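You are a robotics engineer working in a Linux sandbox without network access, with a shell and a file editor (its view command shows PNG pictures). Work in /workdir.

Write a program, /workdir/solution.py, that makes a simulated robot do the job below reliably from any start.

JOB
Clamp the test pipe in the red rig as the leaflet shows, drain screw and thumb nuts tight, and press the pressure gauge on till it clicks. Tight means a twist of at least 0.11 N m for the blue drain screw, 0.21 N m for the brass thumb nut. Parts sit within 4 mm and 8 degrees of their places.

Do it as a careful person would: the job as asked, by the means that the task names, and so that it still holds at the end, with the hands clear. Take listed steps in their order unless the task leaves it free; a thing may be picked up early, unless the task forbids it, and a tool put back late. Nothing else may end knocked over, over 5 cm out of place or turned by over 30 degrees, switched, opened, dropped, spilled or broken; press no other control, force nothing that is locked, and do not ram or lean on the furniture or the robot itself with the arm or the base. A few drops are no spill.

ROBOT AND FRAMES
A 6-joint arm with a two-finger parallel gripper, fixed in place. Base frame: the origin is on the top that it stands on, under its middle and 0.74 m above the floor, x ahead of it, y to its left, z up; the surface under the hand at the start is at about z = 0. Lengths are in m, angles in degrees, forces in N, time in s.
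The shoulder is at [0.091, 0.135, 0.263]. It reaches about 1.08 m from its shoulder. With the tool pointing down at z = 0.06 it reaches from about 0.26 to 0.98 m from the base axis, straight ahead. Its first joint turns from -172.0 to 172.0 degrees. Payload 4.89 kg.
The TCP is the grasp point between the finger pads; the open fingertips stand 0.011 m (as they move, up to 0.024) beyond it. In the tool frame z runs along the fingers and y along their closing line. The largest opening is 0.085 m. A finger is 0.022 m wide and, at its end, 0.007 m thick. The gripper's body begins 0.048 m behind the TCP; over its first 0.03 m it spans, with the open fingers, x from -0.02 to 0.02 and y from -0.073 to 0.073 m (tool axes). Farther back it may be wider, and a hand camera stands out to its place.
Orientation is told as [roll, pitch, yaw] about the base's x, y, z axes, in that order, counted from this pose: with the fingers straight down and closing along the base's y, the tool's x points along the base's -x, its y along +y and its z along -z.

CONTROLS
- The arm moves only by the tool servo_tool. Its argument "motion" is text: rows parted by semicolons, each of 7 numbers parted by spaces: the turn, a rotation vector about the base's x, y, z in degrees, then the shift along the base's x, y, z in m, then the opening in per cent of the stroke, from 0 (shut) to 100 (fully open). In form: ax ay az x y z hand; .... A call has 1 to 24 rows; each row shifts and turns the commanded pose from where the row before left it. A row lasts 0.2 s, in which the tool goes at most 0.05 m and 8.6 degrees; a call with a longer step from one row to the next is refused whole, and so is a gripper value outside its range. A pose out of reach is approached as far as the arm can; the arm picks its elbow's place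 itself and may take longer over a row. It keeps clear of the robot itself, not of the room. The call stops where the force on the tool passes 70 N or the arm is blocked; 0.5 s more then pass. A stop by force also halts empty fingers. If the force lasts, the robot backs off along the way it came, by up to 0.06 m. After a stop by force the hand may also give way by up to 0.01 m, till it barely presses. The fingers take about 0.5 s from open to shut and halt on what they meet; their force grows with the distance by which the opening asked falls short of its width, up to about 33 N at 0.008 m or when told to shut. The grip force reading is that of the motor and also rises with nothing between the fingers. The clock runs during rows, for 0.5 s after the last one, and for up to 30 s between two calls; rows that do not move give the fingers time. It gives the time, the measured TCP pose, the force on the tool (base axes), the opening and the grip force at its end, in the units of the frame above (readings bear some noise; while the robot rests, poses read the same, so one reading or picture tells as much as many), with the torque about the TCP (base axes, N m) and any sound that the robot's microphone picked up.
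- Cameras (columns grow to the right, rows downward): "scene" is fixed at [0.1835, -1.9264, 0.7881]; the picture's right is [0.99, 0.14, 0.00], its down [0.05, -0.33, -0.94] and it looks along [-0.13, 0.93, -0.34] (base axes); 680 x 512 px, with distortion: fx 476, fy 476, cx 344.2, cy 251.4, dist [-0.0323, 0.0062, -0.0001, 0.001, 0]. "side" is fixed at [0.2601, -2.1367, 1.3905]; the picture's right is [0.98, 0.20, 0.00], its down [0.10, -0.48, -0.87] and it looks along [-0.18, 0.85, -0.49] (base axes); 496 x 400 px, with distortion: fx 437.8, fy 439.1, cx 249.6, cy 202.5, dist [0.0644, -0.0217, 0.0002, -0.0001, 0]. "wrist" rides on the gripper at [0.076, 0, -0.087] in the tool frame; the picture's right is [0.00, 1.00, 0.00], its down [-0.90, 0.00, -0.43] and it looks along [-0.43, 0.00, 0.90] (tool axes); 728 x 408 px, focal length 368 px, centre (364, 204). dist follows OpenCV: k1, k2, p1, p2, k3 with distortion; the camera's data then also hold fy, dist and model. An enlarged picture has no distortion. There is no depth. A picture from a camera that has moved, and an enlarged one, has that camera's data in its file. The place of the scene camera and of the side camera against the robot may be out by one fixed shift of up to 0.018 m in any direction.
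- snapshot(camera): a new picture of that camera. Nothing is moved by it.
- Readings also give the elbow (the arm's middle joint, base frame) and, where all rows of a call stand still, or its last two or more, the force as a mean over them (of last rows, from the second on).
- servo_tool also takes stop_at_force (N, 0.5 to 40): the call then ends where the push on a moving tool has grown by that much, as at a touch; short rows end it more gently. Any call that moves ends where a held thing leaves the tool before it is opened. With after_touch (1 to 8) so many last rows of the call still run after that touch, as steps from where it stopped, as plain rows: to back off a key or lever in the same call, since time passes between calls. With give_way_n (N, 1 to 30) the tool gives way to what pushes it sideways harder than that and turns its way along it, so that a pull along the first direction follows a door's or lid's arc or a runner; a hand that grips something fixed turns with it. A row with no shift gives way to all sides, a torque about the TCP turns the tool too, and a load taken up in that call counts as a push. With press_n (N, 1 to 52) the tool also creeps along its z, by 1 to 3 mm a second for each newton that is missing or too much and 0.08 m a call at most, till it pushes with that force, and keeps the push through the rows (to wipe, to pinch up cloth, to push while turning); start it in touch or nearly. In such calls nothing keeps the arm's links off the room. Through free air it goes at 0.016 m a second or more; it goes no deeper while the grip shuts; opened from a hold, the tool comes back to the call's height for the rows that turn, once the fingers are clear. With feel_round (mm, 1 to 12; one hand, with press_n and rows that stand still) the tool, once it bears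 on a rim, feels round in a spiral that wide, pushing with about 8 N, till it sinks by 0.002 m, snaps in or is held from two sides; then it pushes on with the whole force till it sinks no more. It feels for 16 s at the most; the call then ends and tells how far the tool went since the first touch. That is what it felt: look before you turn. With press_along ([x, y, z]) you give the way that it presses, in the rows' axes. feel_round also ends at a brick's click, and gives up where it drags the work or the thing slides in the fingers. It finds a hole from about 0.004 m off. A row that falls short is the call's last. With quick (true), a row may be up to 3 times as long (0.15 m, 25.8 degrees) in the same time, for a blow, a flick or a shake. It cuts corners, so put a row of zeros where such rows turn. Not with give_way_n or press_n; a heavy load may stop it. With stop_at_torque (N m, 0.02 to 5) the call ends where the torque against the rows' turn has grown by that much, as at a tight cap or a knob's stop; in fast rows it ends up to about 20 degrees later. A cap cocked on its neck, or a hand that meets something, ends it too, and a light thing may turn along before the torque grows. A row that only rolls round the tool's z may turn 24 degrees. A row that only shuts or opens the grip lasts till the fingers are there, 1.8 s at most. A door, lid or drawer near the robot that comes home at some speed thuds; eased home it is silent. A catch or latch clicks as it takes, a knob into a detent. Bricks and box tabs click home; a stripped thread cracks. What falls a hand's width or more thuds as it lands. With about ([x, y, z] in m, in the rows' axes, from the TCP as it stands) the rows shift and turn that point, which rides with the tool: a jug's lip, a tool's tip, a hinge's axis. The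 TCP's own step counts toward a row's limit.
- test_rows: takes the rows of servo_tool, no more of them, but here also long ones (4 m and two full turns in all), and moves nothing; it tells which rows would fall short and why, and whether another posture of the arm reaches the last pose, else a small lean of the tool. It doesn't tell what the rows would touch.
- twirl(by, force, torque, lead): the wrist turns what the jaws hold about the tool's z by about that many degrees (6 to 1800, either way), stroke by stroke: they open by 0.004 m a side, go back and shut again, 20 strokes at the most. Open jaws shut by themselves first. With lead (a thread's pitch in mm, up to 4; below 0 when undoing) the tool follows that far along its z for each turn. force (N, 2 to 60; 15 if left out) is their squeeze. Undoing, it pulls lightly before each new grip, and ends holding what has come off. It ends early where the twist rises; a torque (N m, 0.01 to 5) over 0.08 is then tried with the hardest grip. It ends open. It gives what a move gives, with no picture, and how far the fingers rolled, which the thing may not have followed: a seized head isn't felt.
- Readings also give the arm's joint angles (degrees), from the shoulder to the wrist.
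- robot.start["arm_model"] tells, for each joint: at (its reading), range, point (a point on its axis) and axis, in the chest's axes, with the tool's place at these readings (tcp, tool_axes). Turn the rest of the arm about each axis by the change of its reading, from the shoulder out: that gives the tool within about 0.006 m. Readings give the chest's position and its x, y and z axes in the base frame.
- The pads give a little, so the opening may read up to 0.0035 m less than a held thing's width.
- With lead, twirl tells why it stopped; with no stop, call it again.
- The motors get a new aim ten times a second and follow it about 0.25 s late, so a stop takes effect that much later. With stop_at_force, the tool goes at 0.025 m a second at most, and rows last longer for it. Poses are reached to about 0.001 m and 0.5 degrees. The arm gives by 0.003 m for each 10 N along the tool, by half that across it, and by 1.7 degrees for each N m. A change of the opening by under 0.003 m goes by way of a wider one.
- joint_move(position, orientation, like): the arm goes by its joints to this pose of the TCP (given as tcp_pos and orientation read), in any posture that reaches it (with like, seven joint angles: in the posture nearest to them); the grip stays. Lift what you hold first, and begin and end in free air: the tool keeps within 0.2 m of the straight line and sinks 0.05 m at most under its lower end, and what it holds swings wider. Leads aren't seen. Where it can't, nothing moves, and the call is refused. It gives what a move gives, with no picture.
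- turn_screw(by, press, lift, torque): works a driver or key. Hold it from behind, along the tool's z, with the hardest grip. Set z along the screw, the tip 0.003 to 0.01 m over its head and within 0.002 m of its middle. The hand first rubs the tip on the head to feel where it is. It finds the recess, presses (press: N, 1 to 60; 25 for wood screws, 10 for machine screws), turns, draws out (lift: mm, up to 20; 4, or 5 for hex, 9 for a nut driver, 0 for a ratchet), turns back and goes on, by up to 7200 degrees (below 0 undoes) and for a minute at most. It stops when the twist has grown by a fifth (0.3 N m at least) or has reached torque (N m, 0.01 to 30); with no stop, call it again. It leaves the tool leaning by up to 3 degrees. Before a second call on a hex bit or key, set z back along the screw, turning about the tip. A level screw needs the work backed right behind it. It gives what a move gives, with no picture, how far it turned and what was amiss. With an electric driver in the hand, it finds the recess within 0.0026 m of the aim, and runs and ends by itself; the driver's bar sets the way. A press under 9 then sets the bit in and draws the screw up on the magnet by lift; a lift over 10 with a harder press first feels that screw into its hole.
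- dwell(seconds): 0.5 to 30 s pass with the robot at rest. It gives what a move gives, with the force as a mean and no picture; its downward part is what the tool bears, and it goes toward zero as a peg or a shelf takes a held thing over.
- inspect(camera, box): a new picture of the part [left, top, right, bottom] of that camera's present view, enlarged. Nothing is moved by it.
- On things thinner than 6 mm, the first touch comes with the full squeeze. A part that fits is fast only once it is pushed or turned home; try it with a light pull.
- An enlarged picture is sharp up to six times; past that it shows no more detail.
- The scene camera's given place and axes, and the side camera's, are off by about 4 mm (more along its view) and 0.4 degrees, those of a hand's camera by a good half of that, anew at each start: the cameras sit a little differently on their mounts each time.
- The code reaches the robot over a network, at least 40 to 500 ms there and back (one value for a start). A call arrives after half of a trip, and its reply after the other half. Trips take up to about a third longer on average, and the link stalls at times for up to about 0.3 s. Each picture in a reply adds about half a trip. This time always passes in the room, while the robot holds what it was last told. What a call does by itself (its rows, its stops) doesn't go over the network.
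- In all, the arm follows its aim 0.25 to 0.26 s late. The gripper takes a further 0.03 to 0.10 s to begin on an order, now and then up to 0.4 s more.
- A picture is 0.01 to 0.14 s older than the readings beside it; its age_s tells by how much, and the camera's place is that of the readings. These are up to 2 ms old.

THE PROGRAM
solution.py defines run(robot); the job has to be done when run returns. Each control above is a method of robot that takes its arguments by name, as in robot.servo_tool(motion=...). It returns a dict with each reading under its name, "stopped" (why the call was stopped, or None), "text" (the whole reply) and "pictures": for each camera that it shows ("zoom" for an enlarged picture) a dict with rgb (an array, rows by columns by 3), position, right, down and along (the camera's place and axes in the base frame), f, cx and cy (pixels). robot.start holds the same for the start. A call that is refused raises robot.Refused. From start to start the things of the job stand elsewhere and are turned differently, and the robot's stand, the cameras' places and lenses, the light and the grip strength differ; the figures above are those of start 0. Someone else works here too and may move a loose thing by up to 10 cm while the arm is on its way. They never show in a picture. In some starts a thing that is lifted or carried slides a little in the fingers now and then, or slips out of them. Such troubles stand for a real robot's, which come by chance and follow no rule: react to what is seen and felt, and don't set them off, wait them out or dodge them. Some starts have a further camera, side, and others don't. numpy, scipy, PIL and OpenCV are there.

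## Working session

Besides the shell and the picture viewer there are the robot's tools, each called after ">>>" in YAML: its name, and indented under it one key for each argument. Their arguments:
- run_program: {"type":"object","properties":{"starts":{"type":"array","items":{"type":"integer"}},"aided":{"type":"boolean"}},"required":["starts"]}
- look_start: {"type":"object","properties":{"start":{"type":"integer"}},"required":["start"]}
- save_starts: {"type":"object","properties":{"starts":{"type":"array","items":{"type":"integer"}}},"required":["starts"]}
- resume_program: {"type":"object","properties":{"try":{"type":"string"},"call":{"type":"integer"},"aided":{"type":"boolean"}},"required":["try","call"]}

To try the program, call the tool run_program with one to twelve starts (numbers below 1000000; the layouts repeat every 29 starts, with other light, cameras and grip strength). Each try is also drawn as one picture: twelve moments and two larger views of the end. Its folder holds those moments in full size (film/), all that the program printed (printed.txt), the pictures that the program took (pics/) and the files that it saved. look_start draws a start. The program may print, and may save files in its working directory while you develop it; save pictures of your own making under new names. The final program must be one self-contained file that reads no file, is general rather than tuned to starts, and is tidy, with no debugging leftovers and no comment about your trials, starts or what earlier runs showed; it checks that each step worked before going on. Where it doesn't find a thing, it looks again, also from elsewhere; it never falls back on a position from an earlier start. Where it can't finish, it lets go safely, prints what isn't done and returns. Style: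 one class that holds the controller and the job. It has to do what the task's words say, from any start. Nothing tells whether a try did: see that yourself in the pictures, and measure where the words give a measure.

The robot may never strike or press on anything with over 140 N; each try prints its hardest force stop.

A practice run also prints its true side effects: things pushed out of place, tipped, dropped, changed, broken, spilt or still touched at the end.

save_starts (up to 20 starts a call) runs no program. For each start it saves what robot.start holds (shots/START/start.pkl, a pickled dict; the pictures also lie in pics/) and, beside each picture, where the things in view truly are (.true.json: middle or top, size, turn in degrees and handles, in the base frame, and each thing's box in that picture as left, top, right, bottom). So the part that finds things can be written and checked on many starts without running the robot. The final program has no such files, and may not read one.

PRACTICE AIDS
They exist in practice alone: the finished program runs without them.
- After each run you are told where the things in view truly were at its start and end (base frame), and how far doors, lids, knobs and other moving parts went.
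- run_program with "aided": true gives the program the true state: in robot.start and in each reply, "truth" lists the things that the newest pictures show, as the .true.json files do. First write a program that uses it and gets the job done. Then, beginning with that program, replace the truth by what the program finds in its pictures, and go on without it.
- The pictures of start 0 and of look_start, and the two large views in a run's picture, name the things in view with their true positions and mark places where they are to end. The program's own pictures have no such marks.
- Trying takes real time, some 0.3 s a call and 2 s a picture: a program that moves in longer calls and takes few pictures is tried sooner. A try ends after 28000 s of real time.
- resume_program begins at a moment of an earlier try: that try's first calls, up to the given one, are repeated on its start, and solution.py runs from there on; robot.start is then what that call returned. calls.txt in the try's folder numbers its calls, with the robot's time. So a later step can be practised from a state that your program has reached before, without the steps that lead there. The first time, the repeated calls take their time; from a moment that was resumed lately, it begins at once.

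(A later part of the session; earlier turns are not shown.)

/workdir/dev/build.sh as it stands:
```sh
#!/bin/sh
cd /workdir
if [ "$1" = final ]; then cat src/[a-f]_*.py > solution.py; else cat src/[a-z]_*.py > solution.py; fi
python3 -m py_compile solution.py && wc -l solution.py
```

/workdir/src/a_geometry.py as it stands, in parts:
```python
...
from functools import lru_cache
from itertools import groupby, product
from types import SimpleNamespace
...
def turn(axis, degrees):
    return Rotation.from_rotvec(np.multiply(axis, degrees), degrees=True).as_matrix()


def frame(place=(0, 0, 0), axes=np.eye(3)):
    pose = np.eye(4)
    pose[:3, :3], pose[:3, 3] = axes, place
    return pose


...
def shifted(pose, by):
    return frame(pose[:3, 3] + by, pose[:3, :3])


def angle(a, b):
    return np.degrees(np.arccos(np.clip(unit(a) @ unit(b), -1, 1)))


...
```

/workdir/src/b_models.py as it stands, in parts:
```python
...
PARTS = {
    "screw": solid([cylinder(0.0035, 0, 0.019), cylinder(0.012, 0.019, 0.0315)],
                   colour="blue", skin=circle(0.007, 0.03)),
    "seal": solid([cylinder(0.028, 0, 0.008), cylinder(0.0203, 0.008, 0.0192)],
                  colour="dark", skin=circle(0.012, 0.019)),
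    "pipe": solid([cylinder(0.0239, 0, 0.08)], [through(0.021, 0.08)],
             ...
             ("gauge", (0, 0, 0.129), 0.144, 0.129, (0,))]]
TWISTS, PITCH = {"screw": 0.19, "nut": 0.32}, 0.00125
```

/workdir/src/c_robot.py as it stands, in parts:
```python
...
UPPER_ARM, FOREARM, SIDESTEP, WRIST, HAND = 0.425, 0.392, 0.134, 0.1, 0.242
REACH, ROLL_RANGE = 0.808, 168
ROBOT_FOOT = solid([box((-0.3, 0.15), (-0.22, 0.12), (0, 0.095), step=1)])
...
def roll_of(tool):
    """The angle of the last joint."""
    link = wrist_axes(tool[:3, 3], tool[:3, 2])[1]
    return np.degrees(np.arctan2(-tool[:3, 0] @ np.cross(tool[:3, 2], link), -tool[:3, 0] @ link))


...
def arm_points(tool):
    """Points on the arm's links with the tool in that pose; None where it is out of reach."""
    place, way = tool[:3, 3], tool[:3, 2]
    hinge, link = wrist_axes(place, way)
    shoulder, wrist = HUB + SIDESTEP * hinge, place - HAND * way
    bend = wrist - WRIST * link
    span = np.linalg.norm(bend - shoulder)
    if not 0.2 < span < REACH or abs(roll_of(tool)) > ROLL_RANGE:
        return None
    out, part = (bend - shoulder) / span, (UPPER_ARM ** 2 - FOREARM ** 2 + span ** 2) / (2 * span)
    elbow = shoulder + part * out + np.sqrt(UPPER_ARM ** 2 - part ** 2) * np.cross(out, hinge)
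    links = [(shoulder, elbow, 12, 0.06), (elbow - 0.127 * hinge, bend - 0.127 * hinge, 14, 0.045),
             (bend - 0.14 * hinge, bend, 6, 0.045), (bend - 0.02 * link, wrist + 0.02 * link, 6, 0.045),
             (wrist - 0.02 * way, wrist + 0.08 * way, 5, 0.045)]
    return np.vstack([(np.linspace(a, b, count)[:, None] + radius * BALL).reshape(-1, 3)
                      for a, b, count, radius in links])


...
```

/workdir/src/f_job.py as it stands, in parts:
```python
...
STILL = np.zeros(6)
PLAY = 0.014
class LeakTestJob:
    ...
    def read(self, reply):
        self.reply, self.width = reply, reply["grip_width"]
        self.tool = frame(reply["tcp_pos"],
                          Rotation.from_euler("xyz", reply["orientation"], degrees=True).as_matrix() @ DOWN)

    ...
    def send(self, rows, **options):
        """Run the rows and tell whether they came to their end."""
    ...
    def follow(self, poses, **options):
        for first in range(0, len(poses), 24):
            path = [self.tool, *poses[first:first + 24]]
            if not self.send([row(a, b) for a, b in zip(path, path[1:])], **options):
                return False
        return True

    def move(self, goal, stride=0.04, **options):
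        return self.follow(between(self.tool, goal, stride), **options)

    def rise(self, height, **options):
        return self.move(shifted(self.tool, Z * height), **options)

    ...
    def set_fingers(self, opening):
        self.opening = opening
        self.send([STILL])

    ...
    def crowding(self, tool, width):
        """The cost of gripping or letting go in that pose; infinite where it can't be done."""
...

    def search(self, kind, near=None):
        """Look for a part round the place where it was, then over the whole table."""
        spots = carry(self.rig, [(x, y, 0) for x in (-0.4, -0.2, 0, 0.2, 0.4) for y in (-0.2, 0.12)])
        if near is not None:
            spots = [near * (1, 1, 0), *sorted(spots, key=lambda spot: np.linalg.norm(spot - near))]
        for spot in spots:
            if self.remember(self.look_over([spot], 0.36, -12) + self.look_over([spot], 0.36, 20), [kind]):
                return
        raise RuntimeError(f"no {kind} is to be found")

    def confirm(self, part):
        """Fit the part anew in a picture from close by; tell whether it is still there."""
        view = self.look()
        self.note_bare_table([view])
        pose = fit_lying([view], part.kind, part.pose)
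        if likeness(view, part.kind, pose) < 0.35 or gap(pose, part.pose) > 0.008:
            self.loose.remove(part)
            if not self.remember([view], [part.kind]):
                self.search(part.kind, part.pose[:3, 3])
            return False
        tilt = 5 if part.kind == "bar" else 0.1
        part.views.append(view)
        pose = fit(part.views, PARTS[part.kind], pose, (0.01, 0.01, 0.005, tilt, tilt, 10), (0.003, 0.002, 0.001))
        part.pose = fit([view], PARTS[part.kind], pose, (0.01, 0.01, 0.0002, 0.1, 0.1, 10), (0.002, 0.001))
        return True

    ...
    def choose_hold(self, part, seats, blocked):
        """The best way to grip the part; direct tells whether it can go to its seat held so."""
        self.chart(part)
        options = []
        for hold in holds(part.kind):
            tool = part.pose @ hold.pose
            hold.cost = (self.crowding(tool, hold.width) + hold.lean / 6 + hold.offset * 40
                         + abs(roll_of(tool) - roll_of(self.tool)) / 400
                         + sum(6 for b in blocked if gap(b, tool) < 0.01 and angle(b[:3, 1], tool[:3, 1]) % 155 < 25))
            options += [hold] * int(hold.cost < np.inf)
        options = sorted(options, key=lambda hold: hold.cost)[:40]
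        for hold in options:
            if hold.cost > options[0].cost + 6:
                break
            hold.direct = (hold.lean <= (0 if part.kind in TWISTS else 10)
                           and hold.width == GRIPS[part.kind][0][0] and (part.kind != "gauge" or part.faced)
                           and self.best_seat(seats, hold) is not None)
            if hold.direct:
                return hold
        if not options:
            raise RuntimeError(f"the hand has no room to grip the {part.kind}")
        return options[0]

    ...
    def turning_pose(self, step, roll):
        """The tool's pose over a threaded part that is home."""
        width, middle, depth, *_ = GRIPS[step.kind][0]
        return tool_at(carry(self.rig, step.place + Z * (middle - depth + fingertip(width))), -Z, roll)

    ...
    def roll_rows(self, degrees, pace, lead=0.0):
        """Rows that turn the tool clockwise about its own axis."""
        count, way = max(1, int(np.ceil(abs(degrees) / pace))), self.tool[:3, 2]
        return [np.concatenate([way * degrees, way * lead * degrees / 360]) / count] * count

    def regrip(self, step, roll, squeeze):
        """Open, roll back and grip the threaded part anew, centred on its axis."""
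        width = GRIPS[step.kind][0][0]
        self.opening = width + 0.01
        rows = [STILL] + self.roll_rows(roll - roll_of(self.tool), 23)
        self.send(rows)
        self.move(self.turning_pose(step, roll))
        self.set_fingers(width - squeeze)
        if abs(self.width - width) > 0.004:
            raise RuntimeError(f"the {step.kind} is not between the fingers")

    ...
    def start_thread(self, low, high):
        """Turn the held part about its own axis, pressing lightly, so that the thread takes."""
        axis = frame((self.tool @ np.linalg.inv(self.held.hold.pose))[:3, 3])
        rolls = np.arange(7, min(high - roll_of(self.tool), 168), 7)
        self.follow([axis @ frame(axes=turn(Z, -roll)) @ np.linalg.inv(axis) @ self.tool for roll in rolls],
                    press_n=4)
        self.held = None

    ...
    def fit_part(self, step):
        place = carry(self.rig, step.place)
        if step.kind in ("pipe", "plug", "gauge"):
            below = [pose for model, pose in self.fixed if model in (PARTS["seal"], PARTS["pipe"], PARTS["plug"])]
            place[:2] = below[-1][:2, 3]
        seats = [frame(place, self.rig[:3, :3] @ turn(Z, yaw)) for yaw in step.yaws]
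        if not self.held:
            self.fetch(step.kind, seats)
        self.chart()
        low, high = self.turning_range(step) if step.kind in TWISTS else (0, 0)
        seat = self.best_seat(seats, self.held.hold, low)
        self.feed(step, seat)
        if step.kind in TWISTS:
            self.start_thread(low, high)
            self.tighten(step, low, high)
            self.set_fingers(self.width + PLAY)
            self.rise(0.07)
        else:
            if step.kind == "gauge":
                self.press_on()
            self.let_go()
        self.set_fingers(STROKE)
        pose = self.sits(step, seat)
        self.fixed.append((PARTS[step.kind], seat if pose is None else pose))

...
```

>>> run_program:
  starts: [0]
  aided: true

```text
start 0: the program ran to its end; ended at 11 s after 21 calls; force stops 0; side effects: none; picture: runs/018_start0/film.png
truly, at the start (base frame, m): black seal middle [0.482, -0.085, 0.01], turned 178.0 degrees; test pipe middle [0.278, -0.362, 0.04], turned 131.0 degrees; orange plug middle [0.398, -0.292, 0.026], turned -21.0 degrees; clamp bar middle [0.635, -0.387, 0.013], turned 168.0 degrees; black washer middle [0.485, -0.25, 0.004], turned -61.0 degrees; black washer middle [0.502, -0.174, 0.004], turned -147.0 degrees; blue drain screw middle [0.229, -0.3, 0.017], turned -132.0 degrees; brass thumb nut middle [0.768, -0.567, 0.008], turned -175.0 degrees; brass thumb nut middle [0.529, -0.561, 0.008], turned -74.0 degrees; pressure gauge middle [0.679, -0.514, 0.039], turned 79.0 degrees
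truly, at the end (base frame, m): black seal middle [0.482, -0.085, 0.01], turned 178.0 degrees; test pipe middle [0.278, -0.362, 0.04], turned 131.0 degrees; orange plug middle [0.398, -0.292, 0.026], turned -21.0 degrees; clamp bar middle [0.635, -0.387, 0.013], turned 168.0 degrees; black washer middle [0.485, -0.25, 0.004], turned -61.0 degrees; blue drain screw middle [0.229, -0.3, 0.017], turned -132.0 degrees; brass thumb nut middle [0.768, -0.567, 0.008], turned -175.0 degrees; brass thumb nut middle [0.529, -0.561, 0.008], turned -74.0 degrees; pressure gauge middle [0.679, -0.514, 0.039], turned 79.0 degrees
.018 m and 3.0 degrees; no clear posture reaches the last pose from here; it does with the tool turned by [19.0, 24.0, 0.0] degrees about the base axes)
-65 0.25 0 0 would fall short: row 20, 21, 22 (row 20: the arm would meet the robot's body; short by 0.006 m and 2.0 degrees; no clear posture reaches the last pose from here; it does with the tool turned by [9.0, 12.0, 0.0] degrees about the base axes)
-65 0.04 -20 0 would fall short: row 17, 18, 19, 20, 21, 22 (row 17: the arm would meet the robot's body; short by 0.016 m and 1.0 degrees; no clear posture reaches the last pose from here)
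-65 0.04 -20 160 would fall short: row 17, 18, 19, 20, 21, 22 (row 17: the arm would meet the robot's body; short by 0.005 m and 0.0 degrees; no clear posture reaches the last pose from here)
0 0 would fall short: row 16, 17, 18, 19, 20, 21 (row 16: joint 3 at its end (1 is at the shoulder); short by 0.004 m and 0.0 degrees; no clear posture reaches the last pose from here; it does with the tool turned by [-2.0, -30.0, 0.0] degrees about the base axes)
[(8, np.float64(0.78)), (9, np.float64(0.785)), (10, np.float64(0.79)), (11, np.float64(0.795)), (12, np.float64(0.8)), (13, np.float64(0.805)), (14, np.float64(0.81)), (15, np.float64(0.815)), (16, np.float64(0.821)), (17, np.float64(0.826)), (18, np.float64(0.831)), (19, np.float64(0.836)), (20, np.float64(0.841)), (21, np.float64(0.846))]
30 0 would fall short: row 21, 22 (row 21: joint 3 at its end (1 is at the shoulder); short by 0.007 m and 0.0 degrees; no clear posture reaches the last pose from here)
[(8, np.float64(0.758)), (9, np.float64(0.763)), (10, np.float64(0.768)), (11, np.float64(0.773)), (12, np.float64(0.778)), (13, np.float64(0.783)), (14, np.float64(0.788)), (15, np.float64(0.793)), (16, np.float64(0.799)), (17, np.float64(0.804)), (18, np.float64(0.809)), (19, np.float64(0.814)), (20, np.float64(0.819)), (21, np.float64(0.824)), (22, np.float64(0.829))]
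45 160 would fall short: row 18, 19, 20, 21, 22 (row 18: joint 3 at its end (1 is at the shoulder); short by 0.006 m and 0.0 degrees; no clear posture reaches the last pose from here)
[(8, np.float64(0.773)), (9, np.float64(0.778)), (10, np.float64(0.783)), (11, np.float64(0.788)), (12, np.float64(0.793)), (13, np.float64(0.798)), (14, np.float64(0.803)), (15, np.float64(0.808)), (16, np.float64(0.813)), (17, np.float64(0.818)), (18, np.float64(0.823)), (19, np.float64(0.828)), (20, np.float64(0.833)), (21, np.float64(0.838)), (22, np.float64(0.843))]
```

```bash
cd /workdir && sed 's/np.float64//g' runs/018_start0/printed.txt | cut -c1-250 | head -24
```

```text
-30 0.04 0 0 would fall short: row 14, 15, 16, 17, 18, 19, 20, 21, 22 (row 14: the arm would meet the robot's body; short by 0.013 m and 1.0 degrees; no clear posture reaches the last pose from here)
{'stopped': None, 'would fall short': "row 14, 15, 16, 17, 18, 19, 20, 21, 22 (row 14: the arm would meet the robot's body; short by 0.013 m and 1.0 degrees; no clear posture reaches the last pose from here)", 'truth': [{'name': 'black seal', 'centre
[(8, (0.235)), (9, (0.219)), (10, (0.202)), (11, (0.186)), (12, (0.169)), (13, (0.153)), (14, (0.136)), (15, (0.118)), (16, (0.101)), (17, (0.083)), (18, (0.065)), (19, (0.046)), (20, (0.028)), (21, (0.019)), (22, (0.038))]
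-30 0.04 0 160 would fall short: row 14, 15, 16, 17, 18, 19, 20, 21, 22 (row 14: the arm would meet the robot's body; short by 0.012 m and 1.0 degrees; no clear posture reaches the last pose from here)
-30 0.04 0 90 would fall short: row 14, 15, 16, 17, 18, 19, 20, 21, 22 (row 14: the arm would meet the robot's body; short by 0.013 m and 1.0 degrees; no clear posture reaches the last pose from here; it does with the tool turned by [1.0, 15.0, 0.0] 
-30 0.04 0 -90 would fall short: row 14, 15, 16, 17, 18, 19, 20, 21, 22 (row 14: the arm would meet the robot's body; short by 0.012 m and 1.0 degrees; no clear posture reaches the last pose from here; it does with the tool turned by [30.0, -2.0, 0.0
-30 0.15 0 0 would fall short: row 17, 18, 19, 20, 21, 22 (row 17: the arm would meet the robot's body; short by 0.006 m and 1.0 degrees; no clear posture reaches the last pose from here; it does with the tool turned by [2.0, 30.0, 0.0] degrees about
[(8, (0.267)), (9, (0.253)), (10, (0.239)), (11, (0.226)), (12, (0.212)), (13, (0.199)), (14, (0.186)), (15, (0.174)), (16, (0.163)), (17, (0.152)), (18, (0.143)), (19, (0.136)), (20, (0.131)), (21, (0.129)), (22, (0.133))]
-30 0.25 0 0 would fall short: row 20, 21, 22 (row 20: the arm would meet the robot's body; short by 0.011 m and 4.0 degrees; no clear posture reaches the last pose from here; it does with the tool turned by [1.0, 15.0, 0.0] degrees about the base ax
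[(8, (0.328)), (9, (0.316)), (10, (0.305)), (11, (0.294)), (12, (0.284)), (13, (0.275)), (14, (0.266)), (15, (0.257)), (16, (0.25)), (17, (0.243)), (18, (0.237)), (19, (0.233)), (20, (0.23)), (21, (0.229)), (22, (0.231))]
-30 0.04 -20 0 would fall short: row 20, 21, 22 (row 20: the arm would meet the robot's body; short by 0.015 m and 2.0 degrees; no clear posture reaches the last pose from here)
[(8, (0.33)), (9, (0.314)), (10, (0.298)), (11, (0.282)), (12, (0.266)), (13, (0.25)), (14, (0.234)), (15, (0.218)), (16, (0.202)), (17, (0.185)), (18, (0.169)), (19, (0.152)), (20, (0.135)), (21, (0.118)), (22, (0.1))]
-30 0.04 -20 160 would fall short: row 20, 21, 22 (row 20: the arm would meet the robot's body; short by 0.015 m and 2.0 degrees; no clear posture reaches the last pose from here; it does with the tool turned by [-10.0, 10.0, 5.0] degrees about the b
-65 0.04 0 0 would fall short: row 14, 15, 16, 17, 18, 19, 20, 21, 22 (row 14: the arm would meet the robot's body; short by 0.01 m and 1.0 degrees; no clear posture reaches the last pose from here)
-65 0.04 0 160 would fall short: row 14, 15, 16, 17, 18, 19, 20, 21, 22 (row 14: the arm would meet the robot's body; short by 0.011 m and 1.0 degrees; no clear posture reaches the last pose from here)
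-65 0.04 0 90 would fall short: row 14, 15, 16, 17, 18, 19, 20, 21, 22 (row 14: the arm would meet the robot's body; short by 0.01 m and 1.0 degrees; no clear posture reaches the last pose from here)
-65 0.04 0 -90 would fall short: row 14, 15, 16, 17, 18, 19, 20, 21, 22 (row 14: the arm would meet the robot's body; short by 0.012 m and 1.0 degrees; no clear posture reaches the last pose from here)
-65 0.15 0 0 would fall short: row 18, 19, 20, 21, 22 (row 18: the arm would meet the robot's body; short by 0.018 m and 3.0 degrees; no clear posture reaches the last pose from here; it does with the tool turned by [19.0, 24.0, 0.0] degrees about th
-65 0.25 0 0 would fall short: row 20, 21, 22 (row 20: the arm would meet the robot's body; short by 0.006 m and 2.0 degrees; no clear posture reaches the last pose from here; it does with the tool turned by [9.0, 12.0, 0.0] degrees about the base ax
-65 0.04 -20 0 would fall short: row 17, 18, 19, 20, 21, 22 (row 17: the arm would meet the robot's body; short by 0.016 m and 1.0 degrees; no clear posture reaches the last pose from here)
-65 0.04 -20 160 would fall short: row 17, 18, 19, 20, 21, 22 (row 17: the arm would meet the robot's body; short by 0.005 m and 0.0 degrees; no clear posture reaches the last pose from here)
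0 0 would fall short: row 16, 17, 18, 19, 20, 21 (row 16: joint 3 at its end (1 is at the shoulder); short by 0.004 m and 0.0 degrees; no clear posture reaches the last pose from here; it does with the tool turned by [-2.0, -30.0, 0.0] degrees about 
[(8, (0.78)), (9, (0.785)), (10, (0.79)), (11, (0.795)), (12, (0.8)), (13, (0.805)), (14, (0.81)), (15, (0.815)), (16, (0.821)), (17, (0.826)), (18, (0.831)), (19, (0.836)), (20, (0.841)), (21, (0.846))]
30 0 would fall short: row 21, 22 (row 21: joint 3 at its end (1 is at the shoulder); short by 0.007 m and 0.0 degrees; no clear posture reaches the last pose from here)
```

```bash
cd /workdir && python3 - <<'E'
p='src/c_robot.py'; s=open(p).read()
s=s.replace("REACH, ROLL_RANGE = 0.808, 168","REACH, ROLL_RANGE = (0.162, 0.811), 168").replace("if not 0.2 < span < REACH or","if not REACH[0] < span < REACH[1] or")
open(p,'w').write(s)
p='src/f_job.py'; s=open(p).read()
s=s.replace("self.loose.remove(part)","self.forget(part)")
s=s.replace('''    def search(self, kind, near=None):''','''    def forget(self, part):
        self.loose = [other for other in self.loose if other is not part]

    def search(self, kind, near=None):''')
s=s.replace('''        if step.kind in ("pipe", "plug", "gauge"):
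            below = [pose for model, pose in self.fixed if model in (PARTS["seal"], PARTS["pipe"], PARTS["plug"])]
            place[:2] = below[-1][:2, 3]
''','''        if step.kind in RESTS_ON:
            place[:2] = next(pose for model, pose in self.fixed if model is PARTS[RESTS_ON[step.kind]])[:2, 3]
''')
s=s.replace('''            hold.direct = (hold.lean <= (0 if part.kind in TWISTS else 10)
''','''            hold.direct = (hold.lean <= 20
''')
s=s.replace('''        self.follow([axis @ frame(axes=turn(Z, -roll)) @ np.linalg.inv(axis) @ self.tool for roll in rolls],
                    press_n=4)
''','''        poses = [axis @ frame(axes=turn(Z, -roll)) @ np.linalg.inv(axis) @ self.tool for roll in rolls]
        self.follow(list(takewhile(lambda pose: self.crowding(pose, self.held.hold.width) <= 3, poses)),
                    press_n=4, press_along=[0, 0, -1])
''')
s=s.replace('''        rows = [STILL] + self.roll_rows(roll - roll_of(self.tool), 23)
        self.send(rows)
''','''        if angle(self.tool[:3, 2], -Z) > 3:
            self.set_fingers(width + PLAY)
            self.rise(0.04)
            self.move(shifted(self.turning_pose(step, roll_of(self.tool)), 0.04 * Z))
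        self.send([STILL] + self.roll_rows(roll - roll_of(self.tool), 23))
''')
open(p,'w').write(s)
p='src/b_models.py'; s=open(p).read()
s=s.replace('TWISTS, PITCH =','RESTS_ON = {"pipe": "seal", "plug": "pipe", "gauge": "plug"}\nTWISTS, PITCH =')
open(p,'w').write(s)
p='src/a_geometry.py'; s=open(p).read()
s=s.replace("groupby, product","groupby, product, takewhile")
open(p,'w').write(s)
E
dev/build.sh
```

```text
1312 solution.py
```

>>> run_program:
  starts: [0,3]
  aided: true

```text
start 0: the program ran to its end; ended at 644 s after 362 calls; force stops 0; side effects: none; picture: runs/019_start0/film.png
truly, at the start (base frame, m): black seal middle [0.482, -0.085, 0.01], turned 178.0 degrees; test pipe middle [0.278, -0.362, 0.04], turned 131.0 degrees; orange plug middle [0.398, -0.292, 0.026], turned -21.0 degrees; clamp bar middle [0.635, -0.387, 0.013], turned 168.0 degrees; black washer middle [0.485, -0.25, 0.004], turned -61.0 degrees; black washer middle [0.502, -0.174, 0.004], turned -147.0 degrees; blue drain screw middle [0.229, -0.3, 0.017], turned -132.0 degrees; brass thumb nut middle [0.768, -0.567, 0.008], turned -175.0 degrees; brass thumb nut middle [0.529, -0.561, 0.008], turned -74.0 degrees; pressure gauge middle [0.679, -0.514, 0.039], turned 79.0 degrees
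truly, at the end (base frame, m): black seal middle [0.468, -0.41, 0.026], turned -25.0 degrees; test pipe middle [0.468, -0.411, 0.064], turned 179.0 degrees; orange plug middle [0.467, -0.41, 0.12], turned -16.0 degrees; clamp bar middle [0.466, -0.411, 0.121], turned 135.0 degrees; black washer middle [0.507, -0.451, 0.139], turned 169.0 degrees; blue drain screw middle [0.417, -0.46, 0.036], turned 163.0 degrees; brass thumb nut middle [0.768, -0.567, 0.008], turned -175.0 degrees; brass thumb nut middle [0.426, -0.369, 0.137], turned -166.0 degrees; pressure gauge middle [0.679, -0.514, 0.039], turned 79.0 degrees; leaflet middle [0.748, -0.231, 0.133], turned -45.0 degrees
screw: tight at 0.34 N m
nut: tight at 0.38 N m
nut: there is no free way for the arm
nut: there is no free way for the arm
nut: there is no free way for the arm
Stopped because there is no free way for the arm. Not done: nut, gauge.
calls 362 pictures 33 t 644.1 cpu 28

start 3: the program ran to its end; ended at 349 s after 177 calls; force stops 0; side effects: none; picture: runs/019_start3/film.png
truly, at the start (base frame, m): black seal middle [0.432, -0.194, 0.01], turned -109.0 degrees; test pipe middle [0.337, -0.229, 0.04], turned -156.0 degrees; orange plug middle [0.297, -0.398, 0.026], turned -106.0 degrees; clamp bar middle [0.431, -0.451, 0.006], turned 174.0 degrees; black washer middle [0.741, -0.209, 0.004], turned -132.0 degrees; black washer middle [0.799, -0.33, 0.004], turned -102.0 degrees; blue drain screw middle [0.215, -0.269, 0.017], turned 125.0 degrees; brass thumb nut middle [0.629, -0.232, 0.008], turned -2.0 degrees; brass thumb nut middle [0.855, -0.214, 0.008], turned 29.0 degrees; pressure gauge middle [0.728, -0.367, 0.039], turned -171.0 degrees; leaflet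 middle [0.501, -0.014, 0.133], turned 3.0 degrees
truly, at the end (base frame, m): black seal middle [0.52, -0.311, 0.026], turned -171.0 degrees; test pipe middle [0.52, -0.311, 0.064], turned -126.0 degrees; orange plug middle [0.52, -0.311, 0.118], turned -100.0 degrees; clamp bar middle [0.52, -0.31, 0.118], turned 180.0 degrees; black washer middle [0.741, -0.209, 0.004], turned -132.0 degrees; black washer middle [0.799, -0.33, 0.004], turned -102.0 degrees; blue drain screw middle [0.52, -0.38, 0.036], turned 27.0 degrees; brass thumb nut middle [0.629, -0.232, 0.008], turned -2.0 degrees; brass thumb nut middle [0.855, -0.214, 0.008], turned 29.0 degrees; pressure gauge middle [0.728, -0.367, 0.039], turned -171.0 degrees; leaflet middle [0.501, -0.014, 0.133], turned 3.0 degrees
screw: tight at 0.38 N m
washer: the hand has no room to grip the washer
washer: the hand has no room to grip the washer
washer: the hand has no room to grip the washer
Stopped because the hand has no room to grip the washer. Not done: washer, washer, nut, nut, gauge.
calls 177 pictures 24 t 348.6 cpu 22
```

```bash
cd /workdir; head -150 runs/019_start0/log.txt | cut -c1-260
```

```text
survey
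    #1 t1 servo1  (441.5 50.0 403.3)  o [0.0, 0.0, 0.0] j -12.9 F [-0.28, 0.43, 0.1] T [0.0, 0.0, 0.0] w85.4 g0 joints allow a turn about the tool's z of: [180.0, -160.0]
    #2 t5 servo17  (459.6 -473.8 368.2)  o [0.2, 25.5, -49.7] j -9.8 F [-0.8, 0.2, 0.5] T [-0.01, 0.01, -0.06] w85.4 g0 joints allow a turn about the tool's z of: [180.0, -160.0]
    #3 look 0 locate_rig
    #4 t10 servo19  (452.6 -423.6 251.4)  o [-0.2, 0.1, 74.4] j -135.0 F [-0.6, -0.4, -0.8] T [0.0, -0.02, 0.01] w85.4 g0 joints allow a turn about the tool's z of: [310.0, -40.0]
    #5 look 1 survey
    #6 t14 servo13  (450.3 -424.6 249.9)  o [0.1, -0.1, -16.2] j -44.7 F [0.5, -0.1, -1.1] T [-0.02, 0.01, 0.0] w85.4 g0 joints allow a turn about the tool's z of: [220.0, -130.0]
    #7 look 2 survey
    #8 t18 servo13  (452.3 -425.7 249.9)  o [0.0, 0.1, -105.7] j 45.0 F [0.4, -0.4, 0.5] T [-0.02, -0.01, -0.01] w85.4 g0 joints allow a turn about the tool's z of: [130.0, -220.0]
    #9 look 3 survey
    #10 t22 servo13  (450.8 -425.5 249.5)  o [-0.1, 0.1, 164.1] j 134.9 F [0.8, 0.5, -0.1] T [0.0, -0.01, 0.02] w85.4 g0 joints allow a turn about the tool's z of: [40.0, -310.0]
    #11 look 4 survey
    #12 t29 servo24  (369.4 -184.5 349.8)  o [-4.9, 22.7, -67.8] j 13.4 F [-0.5, -0.5, 0.4] T [0.0, 0.02, 0.0] w85.4 g0 joints allow a turn about the tool's z of: [160.0, -180.0]
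    #13 t30 servo4  (357.4 -166.0 348.5)  o [-0.4, 25.6, -55.6] j 2.4 F [-0.03, 0.29, -0.02] T [0.03, -0.03, 0.01] w85.4 g0 joints allow a turn about the tool's z of: [170.0, -170.0]
    #14 look 5 look_at
    #15 t34 servo10  (201.0 -312.6 347.1)  o [0.4, 25.5, -84.6] j -3.0 F [-0.8, 0.07, 0.0] T [0.04, 0.01, -0.01] w85.4 g0 joints allow a turn about the tool's z of: [170.0, -170.0]
    #16 look 6 look_at
    #17 t38 servo18  (566.5 -688.7 346.2)  o [-0.2, 25.6, -160.1] j 90.1 F [0.57, -0.29, 0.49] T [0.01, 0.02, -0.03] w85.4 g0 joints allow a turn about the tool's z of: [80.0, -260.0]
    #18 look 7 look_at
    #19 t42 servo9  (709.4 -554.6 351.3)  o [0.1, 25.8, -145.1] j 88.2 F [0.2, 0.03, -0.09] T [0.0, -0.03, 0.02] w85.4 g0 joints allow a turn about the tool's z of: [80.0, -260.0]
    #20 look 8 look_at
.remember [9] [8]
.=> remember True       {kind=pipe pose=(277.4 -361.6 -1.0)y1 t0.0 score=0.882 faced=False}
      {kind=washer pose=(485.0 -250.3 0.1)y-0 t0.0 score=0.874 faced=False}
      {kind=washer pose=(501.4 -173.3 -0.1)y0 t0.0 score=0.839 faced=False}
      {kind=bar pose=(636.2 -385.5 3.4)y168 t5.4 score=0.795 faced=False}
      {kind=nut pose=(529.6 -560.9 -0.1)y-0 t0.0 score=0.768 faced=False}
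      {kind=seal pose=(481.4 -84.9 -0.4)y-0 t0.0 score=0.747 faced=False}
      {kind=nut pose=(768.5 -566.4 -0.3)y0 t0.0 score=0.708 faced=False}
      {kind=gauge pose=(680.7 -515.1 0.0)y78 t0.0 score=0.629 faced=False}
      {kind=plug pose=(397.9 -290.1 -1.2)y1 t0.0 score=0.562 faced=False}
      {kind=screw pose=(228.9 -299.0 -0.2)y1 t0.0 score=0.502 faced=False} cpu10
=> survey None       {kind=pipe pose=(277.4 -361.6 -1.0)y1 t0.0 score=0.882 faced=False}
      {kind=washer pose=(485.0 -250.3 0.1)y-0 t0.0 score=0.874 faced=False}
      {kind=washer pose=(501.4 -173.3 -0.1)y0 t0.0 score=0.839 faced=False}
      {kind=bar pose=(636.2 -385.5 3.4)y168 t5.4 score=0.795 faced=False}
      {kind=nut pose=(529.6 -560.9 -0.1)y-0 t0.0 score=0.768 faced=False}
      {kind=seal pose=(481.4 -84.9 -0.4)y-0 t0.0 score=0.747 faced=False}
      {kind=nut pose=(768.5 -566.4 -0.3)y0 t0.0 score=0.708 faced=False}
      {kind=gauge pose=(680.7 -515.1 0.0)y78 t0.0 score=0.629 faced=False}
      {kind=plug pose=(397.9 -290.1 -1.2)y1 t0.0 score=0.562 faced=False}
      {kind=screw pose=(228.9 -299.0 -0.2)y1 t0.0 score=0.502 faced=False}
 rig (466.7 -409.4 -0.0)y-45 t0.0 leaflet (751.5 -230.1 -0.0)y-47 t0.0 mount (1.3 2.5 -3.8) cpu10
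fit_part {kind=screw}
.fetch screw [36]
..choose_hold {kind=screw pose=(228.9 -299.0 -0.2)y1 t0.0 score=0.502 faced=False} [36] [0]
..=> choose_hold {pose=(0.0 0.0 42.6)y-20 t0.0 lean=0 offset=0 cost=0.069 direct=True}  cpu11
    #21 t56 servo24  (229.3 -300.3 125.0)  o [-0.3, -0.1, 160.8] j 115.7 F [0.6, -0.5, 0.7] T [-0.01, 0.01, 0.01] w85.4 g0 joints allow a turn about the tool's z of: [60.0, -290.0]
..confirm {kind=screw pose=(228.9 -299.0 -0.2)y1 t0.0 score=0.502 faced=False}
    #22 look 9 confirm
..=> confirm True {kind=screw pose=(229.0 -299.2 -0.4)y-0 t0.0 score=0.502 faced=False} TRUE [('(229.0 -300.0 0.5)', -132.0, 0)] cpu11
..choose_hold {kind=screw pose=(229.0 -299.2 -0.4)y-0 t0.0 score=0.502 faced=False} [36] [0]
..=> choose_hold {pose=(0.0 0.0 42.6)y-20 t0.0 lean=0 offset=0 cost=0.002 direct=True}  cpu12
..pick_up {kind=screw pose=(229.0 -299.2 -0.4)y-0 t0.0 score=0.502 faced=False} {pose=(0.0 0.0 42.6)y-20 t0.0 lean=0 offset=0 cost=0.002 direct=True}
    #23 t59 servo1  (228.9 -299.2 124.9)  o [0.3, 0.2, 159.9] j 116.6 F [-0.8, 0.0, -1.0] T [-0.03, 0.0, 0.0] w38.3 g0 joints allow a turn about the tool's z of: [50.0, -290.0]
    #24 t63 servo17 {'stop_at_force': 5} (227.3 -298.7 42.1)  o [-0.2, 0.0, 159.9] j 116.3 F [0.1, -0.3, -0.1] T [0.0, -0.01, 0.0] w38.3 g0 joints allow a turn about the tool's z of: [50.0, -290.0]
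    #25 t64 servo1  (227.3 -298.8 42.3)  o [-0.1, 0.0, 159.9] j 116.3 F [-0.09, 0.21, 0.28] T [0.05, 0.01, 0.03] w24.9 g33 joints allow a turn about the tool's z of: [50.0, -290.0]
    #26 t66 servo3 {'stop_at_force': 15} (227.3 -298.5 54.6) u11.9 o [-0.2, 0.0, 159.9] j 116.3 F [-0.3, -0.6, 0.6] T [0.0, 0.03, 0.0] w24.9 g33 joints allow a turn about the tool's z of: [50.0, -290.0]
..=> pick_up True  cpu12
.turning_range {kind=screw}
.=> turning_range (-165, 10)  cpu12
.feed {kind=screw} (417.3 -458.9 19.0)y-65 t0.0
    #27 t72 servo24  (307.9 -376.5 153.5) u110.8 o [0.1, -0.2, -64.6] j -9.4 F [-0.7, -0.3, -0.6] T [0.0, -0.02, -0.01] w24.9 g33 joints allow a turn about the tool's z of: [180.0, -160.0]
    #28 t77 servo24  (416.4 -458.6 152.0) u109.3 o [-0.1, 0.3, 95.0] j -160.5 F [-0.1, 0.9, -0.6] T [-0.02, 0.01, -0.01] w24.9 g33 joints allow a turn about the tool's z of: [330.0, -10.0]
    #29 t79 servo3  (416.2 -456.8 93.3) u50.6 o [-0.1, 0.0, 95.0] j -160.5 F [-0.3, -0.2, 0.1] T [0.0, -0.01, -0.02] w24.9 g33 joints allow a turn about the tool's z of: [330.0, -10.0]
..measure_hold
    #30 look 10 measure_hold
..=> measure_hold None in tool (0.3 0.1 42.9) tilt -0.1 seen 0.87 base (416.2 -457.1 50.4)y-65 t0.2 TRUE [('(416.0 -459.0 50.5)', 163.0, 0)] cpu12
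    #31 t80 servo1  (417.9 -459.2 77.2) u34.3 o [0.4, 0.0, 95.0] j -160.2 F [-0.3, 0.0, -0.4] T [0.03, 0.02, 0.04] w24.9 g33 joints allow a turn about the tool's z of: [330.0, -10.0]
    #32 t81 servo1  (417.5 -458.0 76.0) u33.1 o [-0.2, -0.1, 95.5] j -160.9 F [-0.1, 0.2, -0.2] T [0.0, 0.01, -0.01] w24.9 g33 joints allow a turn about the tool's z of: [330.0, -10.0]
    #33 t82 servo1  (417.7 -459.3 77.0) u34.1 o [0.4, 0.0, 95.0] j -160.2 F [-0.3, -0.3, 0.2] T [0.0, 0.0, -0.01] w24.9 g32 joints allow a turn about the tool's z of: [330.0, -10.0]
    #34 t83 servo1  (417.6 -458.1 77.1) u34.2 o [-0.1, -0.6, 95.0] j -160.5 F [-0.1, 0.0, 0.4] T [-0.02, 0.0, 0.01] w24.9 g33 joints allow a turn about the tool's z of: [330.0, -10.0]
    #35 t85 servo5 {'stop_at_force': 8} (416.9 -457.4 69.3) u26.4 o [-0.1, -0.1, 95.0] j -160.4 F [0.1, 0.2, 1.0] T [0.03, 0.05, 0.0] w24.9 g33 joints allow a turn about the tool's z of: [330.0, -10.0] stopped in row 5: the force on the tool changed by as much
.start_thread -165 10
    #36 t90 servo23 {'press_n': 4, 'press_along': [0, 0, -1]} (418.1 -461.3 68.8) u25.9 o [0.0, -0.4, -66.1] j 0.7 F [1.6, -6.6, 2.6] T [-0.1, 0.02, 0.05] w24.9 g33 joints allow a turn about the tool's z of: [170.0, -170.0]
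.tighten {kind=screw} -165 10
    #37 t93 servo9  (417.4 -457.8 66.3)  o [0.0, 0.7, 99.8] j -165.1 F [-0.3, -0.4, 0.0] T [0.02, 0.02, 0.0] w34.7 g0 joints allow a turn about the tool's z of: [340.0, -10.0]
    #38 t94 servo1  (416.8 -459.9 62.0)  o [-0.1, 0.2, 99.6] j -165.1 F [-0.5, 0.4, 0.9] T [0.01, 0.01, 0.02] w34.7 g0 joints allow a turn about the tool's z of: [340.0, -10.0]
    #39 t96 servo1  (417.3 -459.7 62.2)  o [-0.1, 0.2, 99.6] j -165.1 F [0.4, 0.12, -0.1] T [0.01, 0.01, 0.01] w24.5 g7 joints allow a turn about the tool's z of: [340.0, -10.0]
    #40 t98 servo8 {'stop_at_torque': 0.1} (417.1 -459.3 61.5)  o [0.2, -0.3, -75.7] j 10.2 F [1.5, 0.1, 0.7] T [-0.02, 0.08, 0.01] w24.5 g7 joints allow a turn about the tool's z of: [160.0, -180.0]
    #41 t101 servo9  (418.1 -460.2 61.1)  o [0.0, 0.5, 100.0] j -165.3 F [0.2, 0.7, 0.1] T [-0.02, 0.0, -0.02] w35.0 g0 joints allow a turn about the tool's z of: [340.0, -10.0]
    #42 t102 servo1  (417.6 -458.3 61.2)  o [0.0, 0.0, 99.3] j -164.6 F [-0.3, -0.2, -0.3] T [0.02, 0.0, 0.0] w35.0 g0 joints allow a turn about the tool's z of: [340.0, -10.0]
    #43 t103 servo1  (417.2 -458.5 61.3)  o [0.1, 0.0, 99.3] j -164.6 F [-1.59, -0.35, 0.79] T [-0.01, 0.02, 0.01] w25.0 g7 joints allow a turn about the tool's z of: [340.0, -10.0]
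    #44 t105 servo8 {'stop_at_torque': 0.1} (417.6 -459.6 60.5)  o [-0.5, -0.4, -75.8] j 10.6 F [1.6, -6.4, 0.2] T [-0.06, 0.0, 0.02] w24.1 g8 joints allow a turn about the tool's z of: [160.0, -180.0]
    #45 t108 servo9  (416.8 -457.4 61.1)  o [0.5, 0.9, 99.9] j -165.0 F [-0.1, -0.1, 0.5] T [0.0, 0.02, 0.0] w35.1 g0 joints allow a turn about the tool's z of: [340.0, -10.0]
    #46 t109 servo1  (416.8 -459.4 60.8)  o [-0.1, -0.1, 99.7] j -165.2 F [-0.3, -0.3, -0.5] T [-0.01, 0.0, -0.02] w35.1 g0 joints allow a turn about the tool's z of: [340.0, -10.0]
    #47 t111 servo1  (417.0 -459.3 60.9)  o [-0.1, -0.1, 99.7] j -165.2 F [0.17, 0.3, 0.31] T [0.01, -0.02, 0.02] w24.9 g7 joints allow a turn about the tool's z of: [340.0, -10.0]
    #48 t113 servo8 {'stop_at_torque': 0.1} (417.2 -459.9 59.9)  o [0.4, 0.0, -75.9] j 10.3 F [1.1, -2.9, -0.1] T [-0.03, -0.05, 0.0] w24.9 g7 joints allow a turn about the tool's z of: [160.0, -180.0]
    #49 t116 servo9  (417.6 -459.7 61.1)  o [-0.4, -0.2, 100.1] j -165.7 F [0.4, 0.0, 0.4] T [-0.02, 0.02, -0.01] w34.9 g0 joints allow a turn about the tool's z of: [340.0, -10.0]
    #50 t117 servo1  (417.4 -458.5 60.8)  o [-0.4, 0.2, 99.4] j -164.9 F [0.5, 0.5, -0.4] T [0.01, 0.01, 0.0] w34.9 g0 joints allow a turn about the tool's z of: [340.0, -10.0]
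    #51 t118 servo1  (417.1 -458.7 61.1)  o [-0.1, 0.2, 99.4] j -164.8 F [1.41, 0.36, 0.34] T [0.03, -0.06, 0.02] w25.0 g6 joints allow a turn about the tool's z of: [340.0, -10.0]
    #52 t121 servo8 {'stop_at_torque': 0.1} (417.1 -459.2 60.5)  o [-0.2, -0.3, -75.8] j 10.4 F [2.1, -3.2, -0.3] T [-0.08, 0.02, -0.02] w25.0 g8 joints allow a turn about the tool's z of: [160.0, -180.0]
    #53 t124 servo9  (416.9 -458.2 60.2)  o [0.5, 0.4, 100.0] j -165.1 F [-0.4, 0.2, 0.4] T [0.04, -0.01, 0.01] w34.8 g0 joints allow a turn about the tool's z of: [340.0, -10.0]
    #54 t124 servo1  (418.0 -459.3 62.2)  o [-0.1, 0.0, 99.7] j -165.1 F [0.6, -0.4, 0.3] T [0.05, 0.0, 0.0] w34.8 g0 joints allow a turn about the tool's z of: [340.0, -10.0]
    #55 t126 servo1  (417.3 -459.4 62.2)  o [0.1, 0.0, 99.4] j -164.8 F [-2.02, -0.17, 0.5] T [-0.03, 0.08, 0.0] w24.3 g6 joints allow a turn about the tool's z of: [340.0, -10.0]
    #56 t128 servo8 {'stop_at_torque': 0.1} (417.5 -459.7 61.3)  o [-0.3, -0.1, -75.7] j 10.4 F [-0.1, 0.1, 2.1] T [0.04, 0.01, -0.01] w24.3 g7 joints allow a turn about the tool's z of: [160.0, -180.0]
    #57 t131 servo9  (417.9 -458.5 60.6)  o [0.2, 0.1, 99.9] j -165.1 F [-1.1, -0.2, -0.1] T [0.0, 0.0, 0.03] w34.9 g0 joints allow a turn about the tool's z of: [340.0, -10.0]
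    #58 t132 servo1  (417.2 -460.0 61.6)  o [0.2, 0.1, 99.7] j -165.1 F [-0.1, -0.1, -0.2] T [0.04, 0.04, 0.03] w34.9 g0 joints allow a turn about the tool's z of: [340.0, -10.0]
    #59 t133 servo1  (417.5 -459.9 61.7)  o [0.2, 0.1, 99.7] j -165.1 F [0.53, 0.0, 0.44] T [0.0, -0.02, 0.03] w24.8 g7 joints allow a turn about the tool's z of: [340.0, -10.0]
    #60 t135 servo8 {'stop_at_torque': 0.1} (417.1 -459.0 60.8)  o [-0.1, 0.1, -75.8] j 10.4 F [2.5, 3.0, 0.5] T [0.04, 0.01, 0.02] w24.8 g6 joints allow a turn about the tool's z of: [160.0, -180.0]
    #61 t138 servo9  (416.8 -459.7 59.7)  o [0.1, -0.1, 100.2] j -165.7 F [-0.1, 0.0, 0.4] T [0.0, 0.02, -0.01] w34.8 g0 joints allow a turn about the tool's z of: [340.0, -10.0]
    #62 t139 servo1  (417.7 -458.8 62.6)  o [0.1, -0.1, 99.5] j -164.9 F [0.1, 0.9, -0.9] T [0.02, 0.02, 0.01] w34.8 g0 joints allow a turn about the tool's z of: [340.0, -10.0]
    #63 t140 servo1  (417.2 -458.9 62.6)  o [-0.2, -0.1, 99.5] j -165.0 F [-0.96, -0.37, 0.09] T [0.02, 0.05, -0.02] w24.8 g9 joints allow a turn about the tool's z of: [340.0, -10.0]
    #64 t142 servo8 {'stop_at_torque': 0.1} (417.6 -460.1 61.7)  o [0.3, 0.0, -76.1] j 10.5 F [0.0, -3.4, -0.2] T [-0.12, 0.04, 0.04] w24.8 g10 joints allow a turn about the tool's z of: [160.0, -180.0]
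    #65 t145 servo9  (417.4 -458.6 62.9)  o [-0.3, -0.2, 99.9] j -165.4 F [0.0, -0.5, -0.1] T [0.02, 0.01, -0.03] w35.0 g0 joints allow a turn about the tool's z of: [340.0, -10.0]
    #66 t146 servo1  (417.3 -458.4 60.7)  o [-0.3, 0.2, 99.5] j -165.0 F [0.6, 0.4, 0.3] T [0.06, -0.03, 0.02] w35.0 g0 joints allow a turn about the tool's z of: [340.0, -10.0]
    #67 t148 servo1  (417.2 -458.8 61.0)  o [0.2, 0.2, 99.5] j -164.8 F [-0.08, -0.09, 0.34] T [-0.05, 0.0, 0.02] w24.7 g7 joints allow a turn about the tool's z of: [340.0, -10.0]
    #68 t150 servo8 {'stop_at_torque': 0.1} (417.4 -460.0 60.5)  o [-0.5, -0.4, -75.8] j 10.6 F [0.8, -2.8, 2.2] T [0.0, -0.01, 0.04] w24.7 g7 joints allow a turn about the tool's z of: [160.0, -180.0]
    #69 t153 servo9  (417.1 -459.2 59.6)  o [0.4, 0.7, 100.6] j -165.8 F [0.9, 0.9, 0.5] T [0.0, 0.0, -0.02] w34.9 g0 joints allow a turn about the tool's z of: [340.0, -10.0]
    #70 t154 servo1  (417.4 -459.3 62.4)  o [-0.1, -0.1, 99.1] j -164.6 F [-0.3, 0.1, -1.2] T [0.0, 0.02, 0.01] w34.9 g0 joints allow a turn about the tool's z of: [340.0, -10.0]
    #71 t155 servo1  (417.4 -459.3 62.1)  o [0.0, 0.0, 99.2] j -164.6 F [-0.22, -0.39, 0.56] T [-0.03, -0.01, 0.0] w25.0 g9 joints allow a turn about the tool's z of: [340.0, -10.0]
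    #72 t157 servo8 {'stop_at_torque': 0.1} (417.3 -459.3 61.3)  o [0.0, -0.4, -76.1] j 10.7 F [0.5, -3.4, 0.3] T [-0.06, -0.02, 0.04] w24.4 g9 joints allow a turn about the tool's z of: [160.0, -180.0]
    #73 t160 servo9  (417.2 -458.7 60.7)  o [0.0, 0.7, 100.2] j -165.6 F [-0.6, 0.8, 0.0] T [0.02, 0.0, -0.01] w34.7 g0 joints allow a turn about the tool's z of: [340.0, -10.0]
    #74 t161 servo1  (416.9 -458.7 61.8)  o [0.0, 0.2, 99.5] j -164.9 F [0.4, -0.1, 0.0] T [-0.01, 0.04, 0.03] w34.7 g0 joints allow a turn about the tool's z of: [340.0, -10.0]
    #75 t162 servo1  (417.0 -458.7 61.8)  o [-0.1, 0.2, 99.0] j -164.4 F [0.38, -0.06, 0.04] T [0.01, 0.02, -0.01] w24.7 g9 joints allow a turn about the tool's z of: [340.0, -10.0]
    #76 t164 servo8 {'stop_at_torque': 0.1} (417.3 -460.1 61.3)  o [0.0, -0.7, -75.9] j 10.5 F [0.6, -2.8, 0.5] T [-0.03, -0.03, 0.02] w24.7 g10 joints allow a turn about the tool's z of: [160.0, -180.0]
    #77 t167 servo9  (417.6 -459.0 62.0)  o [0.2, 1.0, 99.8] j -165.0 F [0.5, -0.8, 0.3] T [-0.01, -0.05, 0.01] w34.9 g0 joints allow a turn about the tool's z of: [340.0, -10.0]
    #78 t168 servo1  (417.7 -459.4 61.1)  o [0.2, 0.0, 99.6] j -164.9 F [-0.5, -1.3, -0.1] T [-0.01, -0.01, -0.04] w34.9 g0 joints allow a turn about the tool's z of: [340.0, -10.0]
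    #79 t169 servo1  (417.2 -458.4 61.0)  o [0.2, 0.0, 99.6] j -164.9 F [-0.2, 0.67, 0.42] T [-0.04, -0.01, 0.02] w24.8 g9 joints allow a turn about the tool's z of: [340.0, -10.0]
    #80 t171 servo8 {'stop_at_torque': 0.1} (417.7 -460.2 60.2)  o [-0.3, -0.3, -76.0] j 10.7 F [5.0, -5.9, -0.3] T [-0.13, -0.06, 0.0] w24.8 g10 joints allow a turn about the tool's z of: [160.0, -180.0]
    #81 t174 servo9  (417.1 -458.2 60.1)  o [0.1, 0.9, 100.5] j -165.8 F [-0.1, -0.4, 0.7] T [0.0, 0.0, 0.0] w34.9 g0 joints allow a turn about the tool's z of: [340.0, -10.0]
    #82 t176 servo1  (417.3 -459.9 61.3)  o [0.0, -0.1, 99.2] j -164.7 F [0.0, 0.1, 0.8] T [0.0, 0.01, -0.01] w34.9 g0 joints allow a turn about the tool's z of: [340.0, -10.0]
    #83 t177 servo1  (417.3 -459.8 61.4)  o [0.0, -0.1, 99.2] j -164.7 F [0.15, 0.26, 0.15] T [0.01, 0.0, 0.03] w24.9 g9 joints allow a turn about the tool's z of: [340.0, -10.0]
    #84 t178 servo8 {'stop_at_torque': 0.1} (416.6 -459.9 61.2)  o [0.1, -0.1, 36.4] j -102.0 F [0.3, 0.1, 0.3] T [0.03, 0.02, -0.11] w24.9 g9 joints allow a turn about the tool's z of: [270.0, -70.0] stopped in row 5: the torque grew by the amount asked; the 
    #85 t180 servo4  (416.6 -460.1 61.1)  o [0.1, -0.2, 99.7] j -165.2 F [0.9, 0.7, -0.8] T [0.03, 0.01, 0.02] w35.0 g0 joints allow a turn about the tool's z of: [340.0, -10.0]
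    #86 t181 servo1  (417.7 -458.9 61.1)  o [0.1, -0.2, 99.5] j -164.8 F [0.3, 0.0, 0.7] T [0.01, 0.0, 0.03] w35.0 g0 joints allow a turn about the tool's z of: [340.0, -10.0]
    #87 t182 servo1  (417.2 -459.0 61.1)  o [-0.3, -0.2, 99.4] j -165.0 F [-0.96, -0.02, 0.33] T [0.0, 0.05, -0.03] w24.3 g33 joints allow a turn about the tool's z of: [340.0, -10.0]
    #88 t183 servo2  (417.2 -459.0 61.1)  o [-0.3, -0.2, 95.6] j -161.2 F [-0.7, -0.2, 0.0] T [-0.01, 0.0, 0.15] w24.3 g33 joints allow a turn about the tool's z of: [330.0, -10.0]
..twist
    #89 t184 dwell {'seconds': 0.5} (417.2 -459.0 61.1)  o [-0.3, -0.1, 95.6] j -161.2 F [0.03, 0.29, -0.13] T [0.02, -0.04, 0.09] w24.3 g33
    #90 t186 dwell {'seconds': 0.5} (417.2 -459.0 61.1)  o [-0.3, -0.1, 95.6] j -161.2 F [0.03, 0.0, -0.18] T [0.0, -0.02, 0.1] w24.3 g33
    #91 t187 dwell {'seconds': 0.5} (417.2 -459.0 61.1)  o [-0.3, -0.1, 95.6] j -161.2 F [-0.12, -0.16, 0.25] T [-0.01, 0.01, 0.12] w24.3 g33
..=> twist 0.115  cpu12
    #92 t188 servo2  (417.3 -459.0 61.1)  o [-0.3, -0.1, 91.9] j -157.5 F [-0.2, -0.2, -0.3] T [0.02, 0.02, 0.17] w24.3 g33 joints allow a turn about the tool's z of: [330.0, -10.0]
..twist
    #93 t189 dwell {'seconds': 0.5} (417.3 -459.0 61.1)  o [-0.3, -0.1, 91.9] j -157.5 F [-0.12, -0.15, 0.25] T [0.0, 0.02, 0.12] w24.3 g33
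    #94 t191 dwell {'seconds': 0.5} (417.3 -459.0 61.1)  o [-0.3, -0.1, 91.8] j -157.4 F [-0.14, -0.03, 0.07] T [-0.03, 0.04, 0.13] w24.3 g33
    #95 t192 dwell {'seconds': 0.5} (417.3 -459.0 61.1)  o [-0.3, -0.1, 91.8] j -157.4 F [-0.09, 0.07, 0.12] T [0.0, -0.01, 0.15] w24.3 g32
..=> twist 0.143  cpu12
    #96 t194 servo2  (417.3 -459.0 61.1)  o [-0.3, -0.1, 87.7] j -153.3 F [0.4, -0.8, -2.7] T [-0.01, 0.0, 0.2] w24.3 g33 joints allow a turn about the tool's z of: [320.0, -20.0]
..twist
    #97 t195 dwell {'seconds': 0.5} (417.3 -459.0 61.1)  o [-0.3, -0.1, 87.7] j -153.3 F [0.07, -0.47, -3.28] T [0.03, -0.03, 0.14] w24.3 g33
    #98 t196 dwell {'seconds': 0.5} (417.3 -459.0 61.1)  o [-0.3, -0.1, 87.7] j -153.3 F [0.06, -0.04, -3.3] T [-0.01, 0.02, 0.17] w24.3 g32
    #99 t198 dwell {'seconds': 0.5} (417.3 -459.0 61.1)  o [-0.3, -0.1, 87.7] j -153.3 F [-0.15, -0.05, -3.23] T [-0.03, 0.04, 0.14] w24.3 g33
..=> twist 0.163  cpu12
    #100 t199 servo2  (417.3 -458.9 61.1)  o [-0.3, -0.1, 83.7] j -149.3 F [0.8, -0.5, -2.8] T [-0.03, 0.03, 0.22] w24.3 g33 joints allow a turn about the tool's z of: [320.0, -20.0]
..twist
    #101 t200 dwell {'seconds': 0.5} (417.3 -458.9 61.1)  o [-0.3, -0.1, 83.7] j -149.3 F [0.3, -0.38, -3.18] T [-0.03, 0.02, 0.12] w24.3 g33
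    #102 t201 dwell {'seconds': 0.5} (417.3 -458.9 61.1)  o [-0.3, -0.1, 83.7] j -149.3 F [0.16, -0.07, -3.25] T [-0.02, -0.01, 0.18] w24.3 g33
    #103 t203 dwell {'seconds': 0.5} (417.3 -458.9 61.1)  o [-0.3, -0.1, 83.7] j -149.2 F [0.15, -0.26, -3.39] T [-0.01, 0.02, 0.17] w24.3 g33
```

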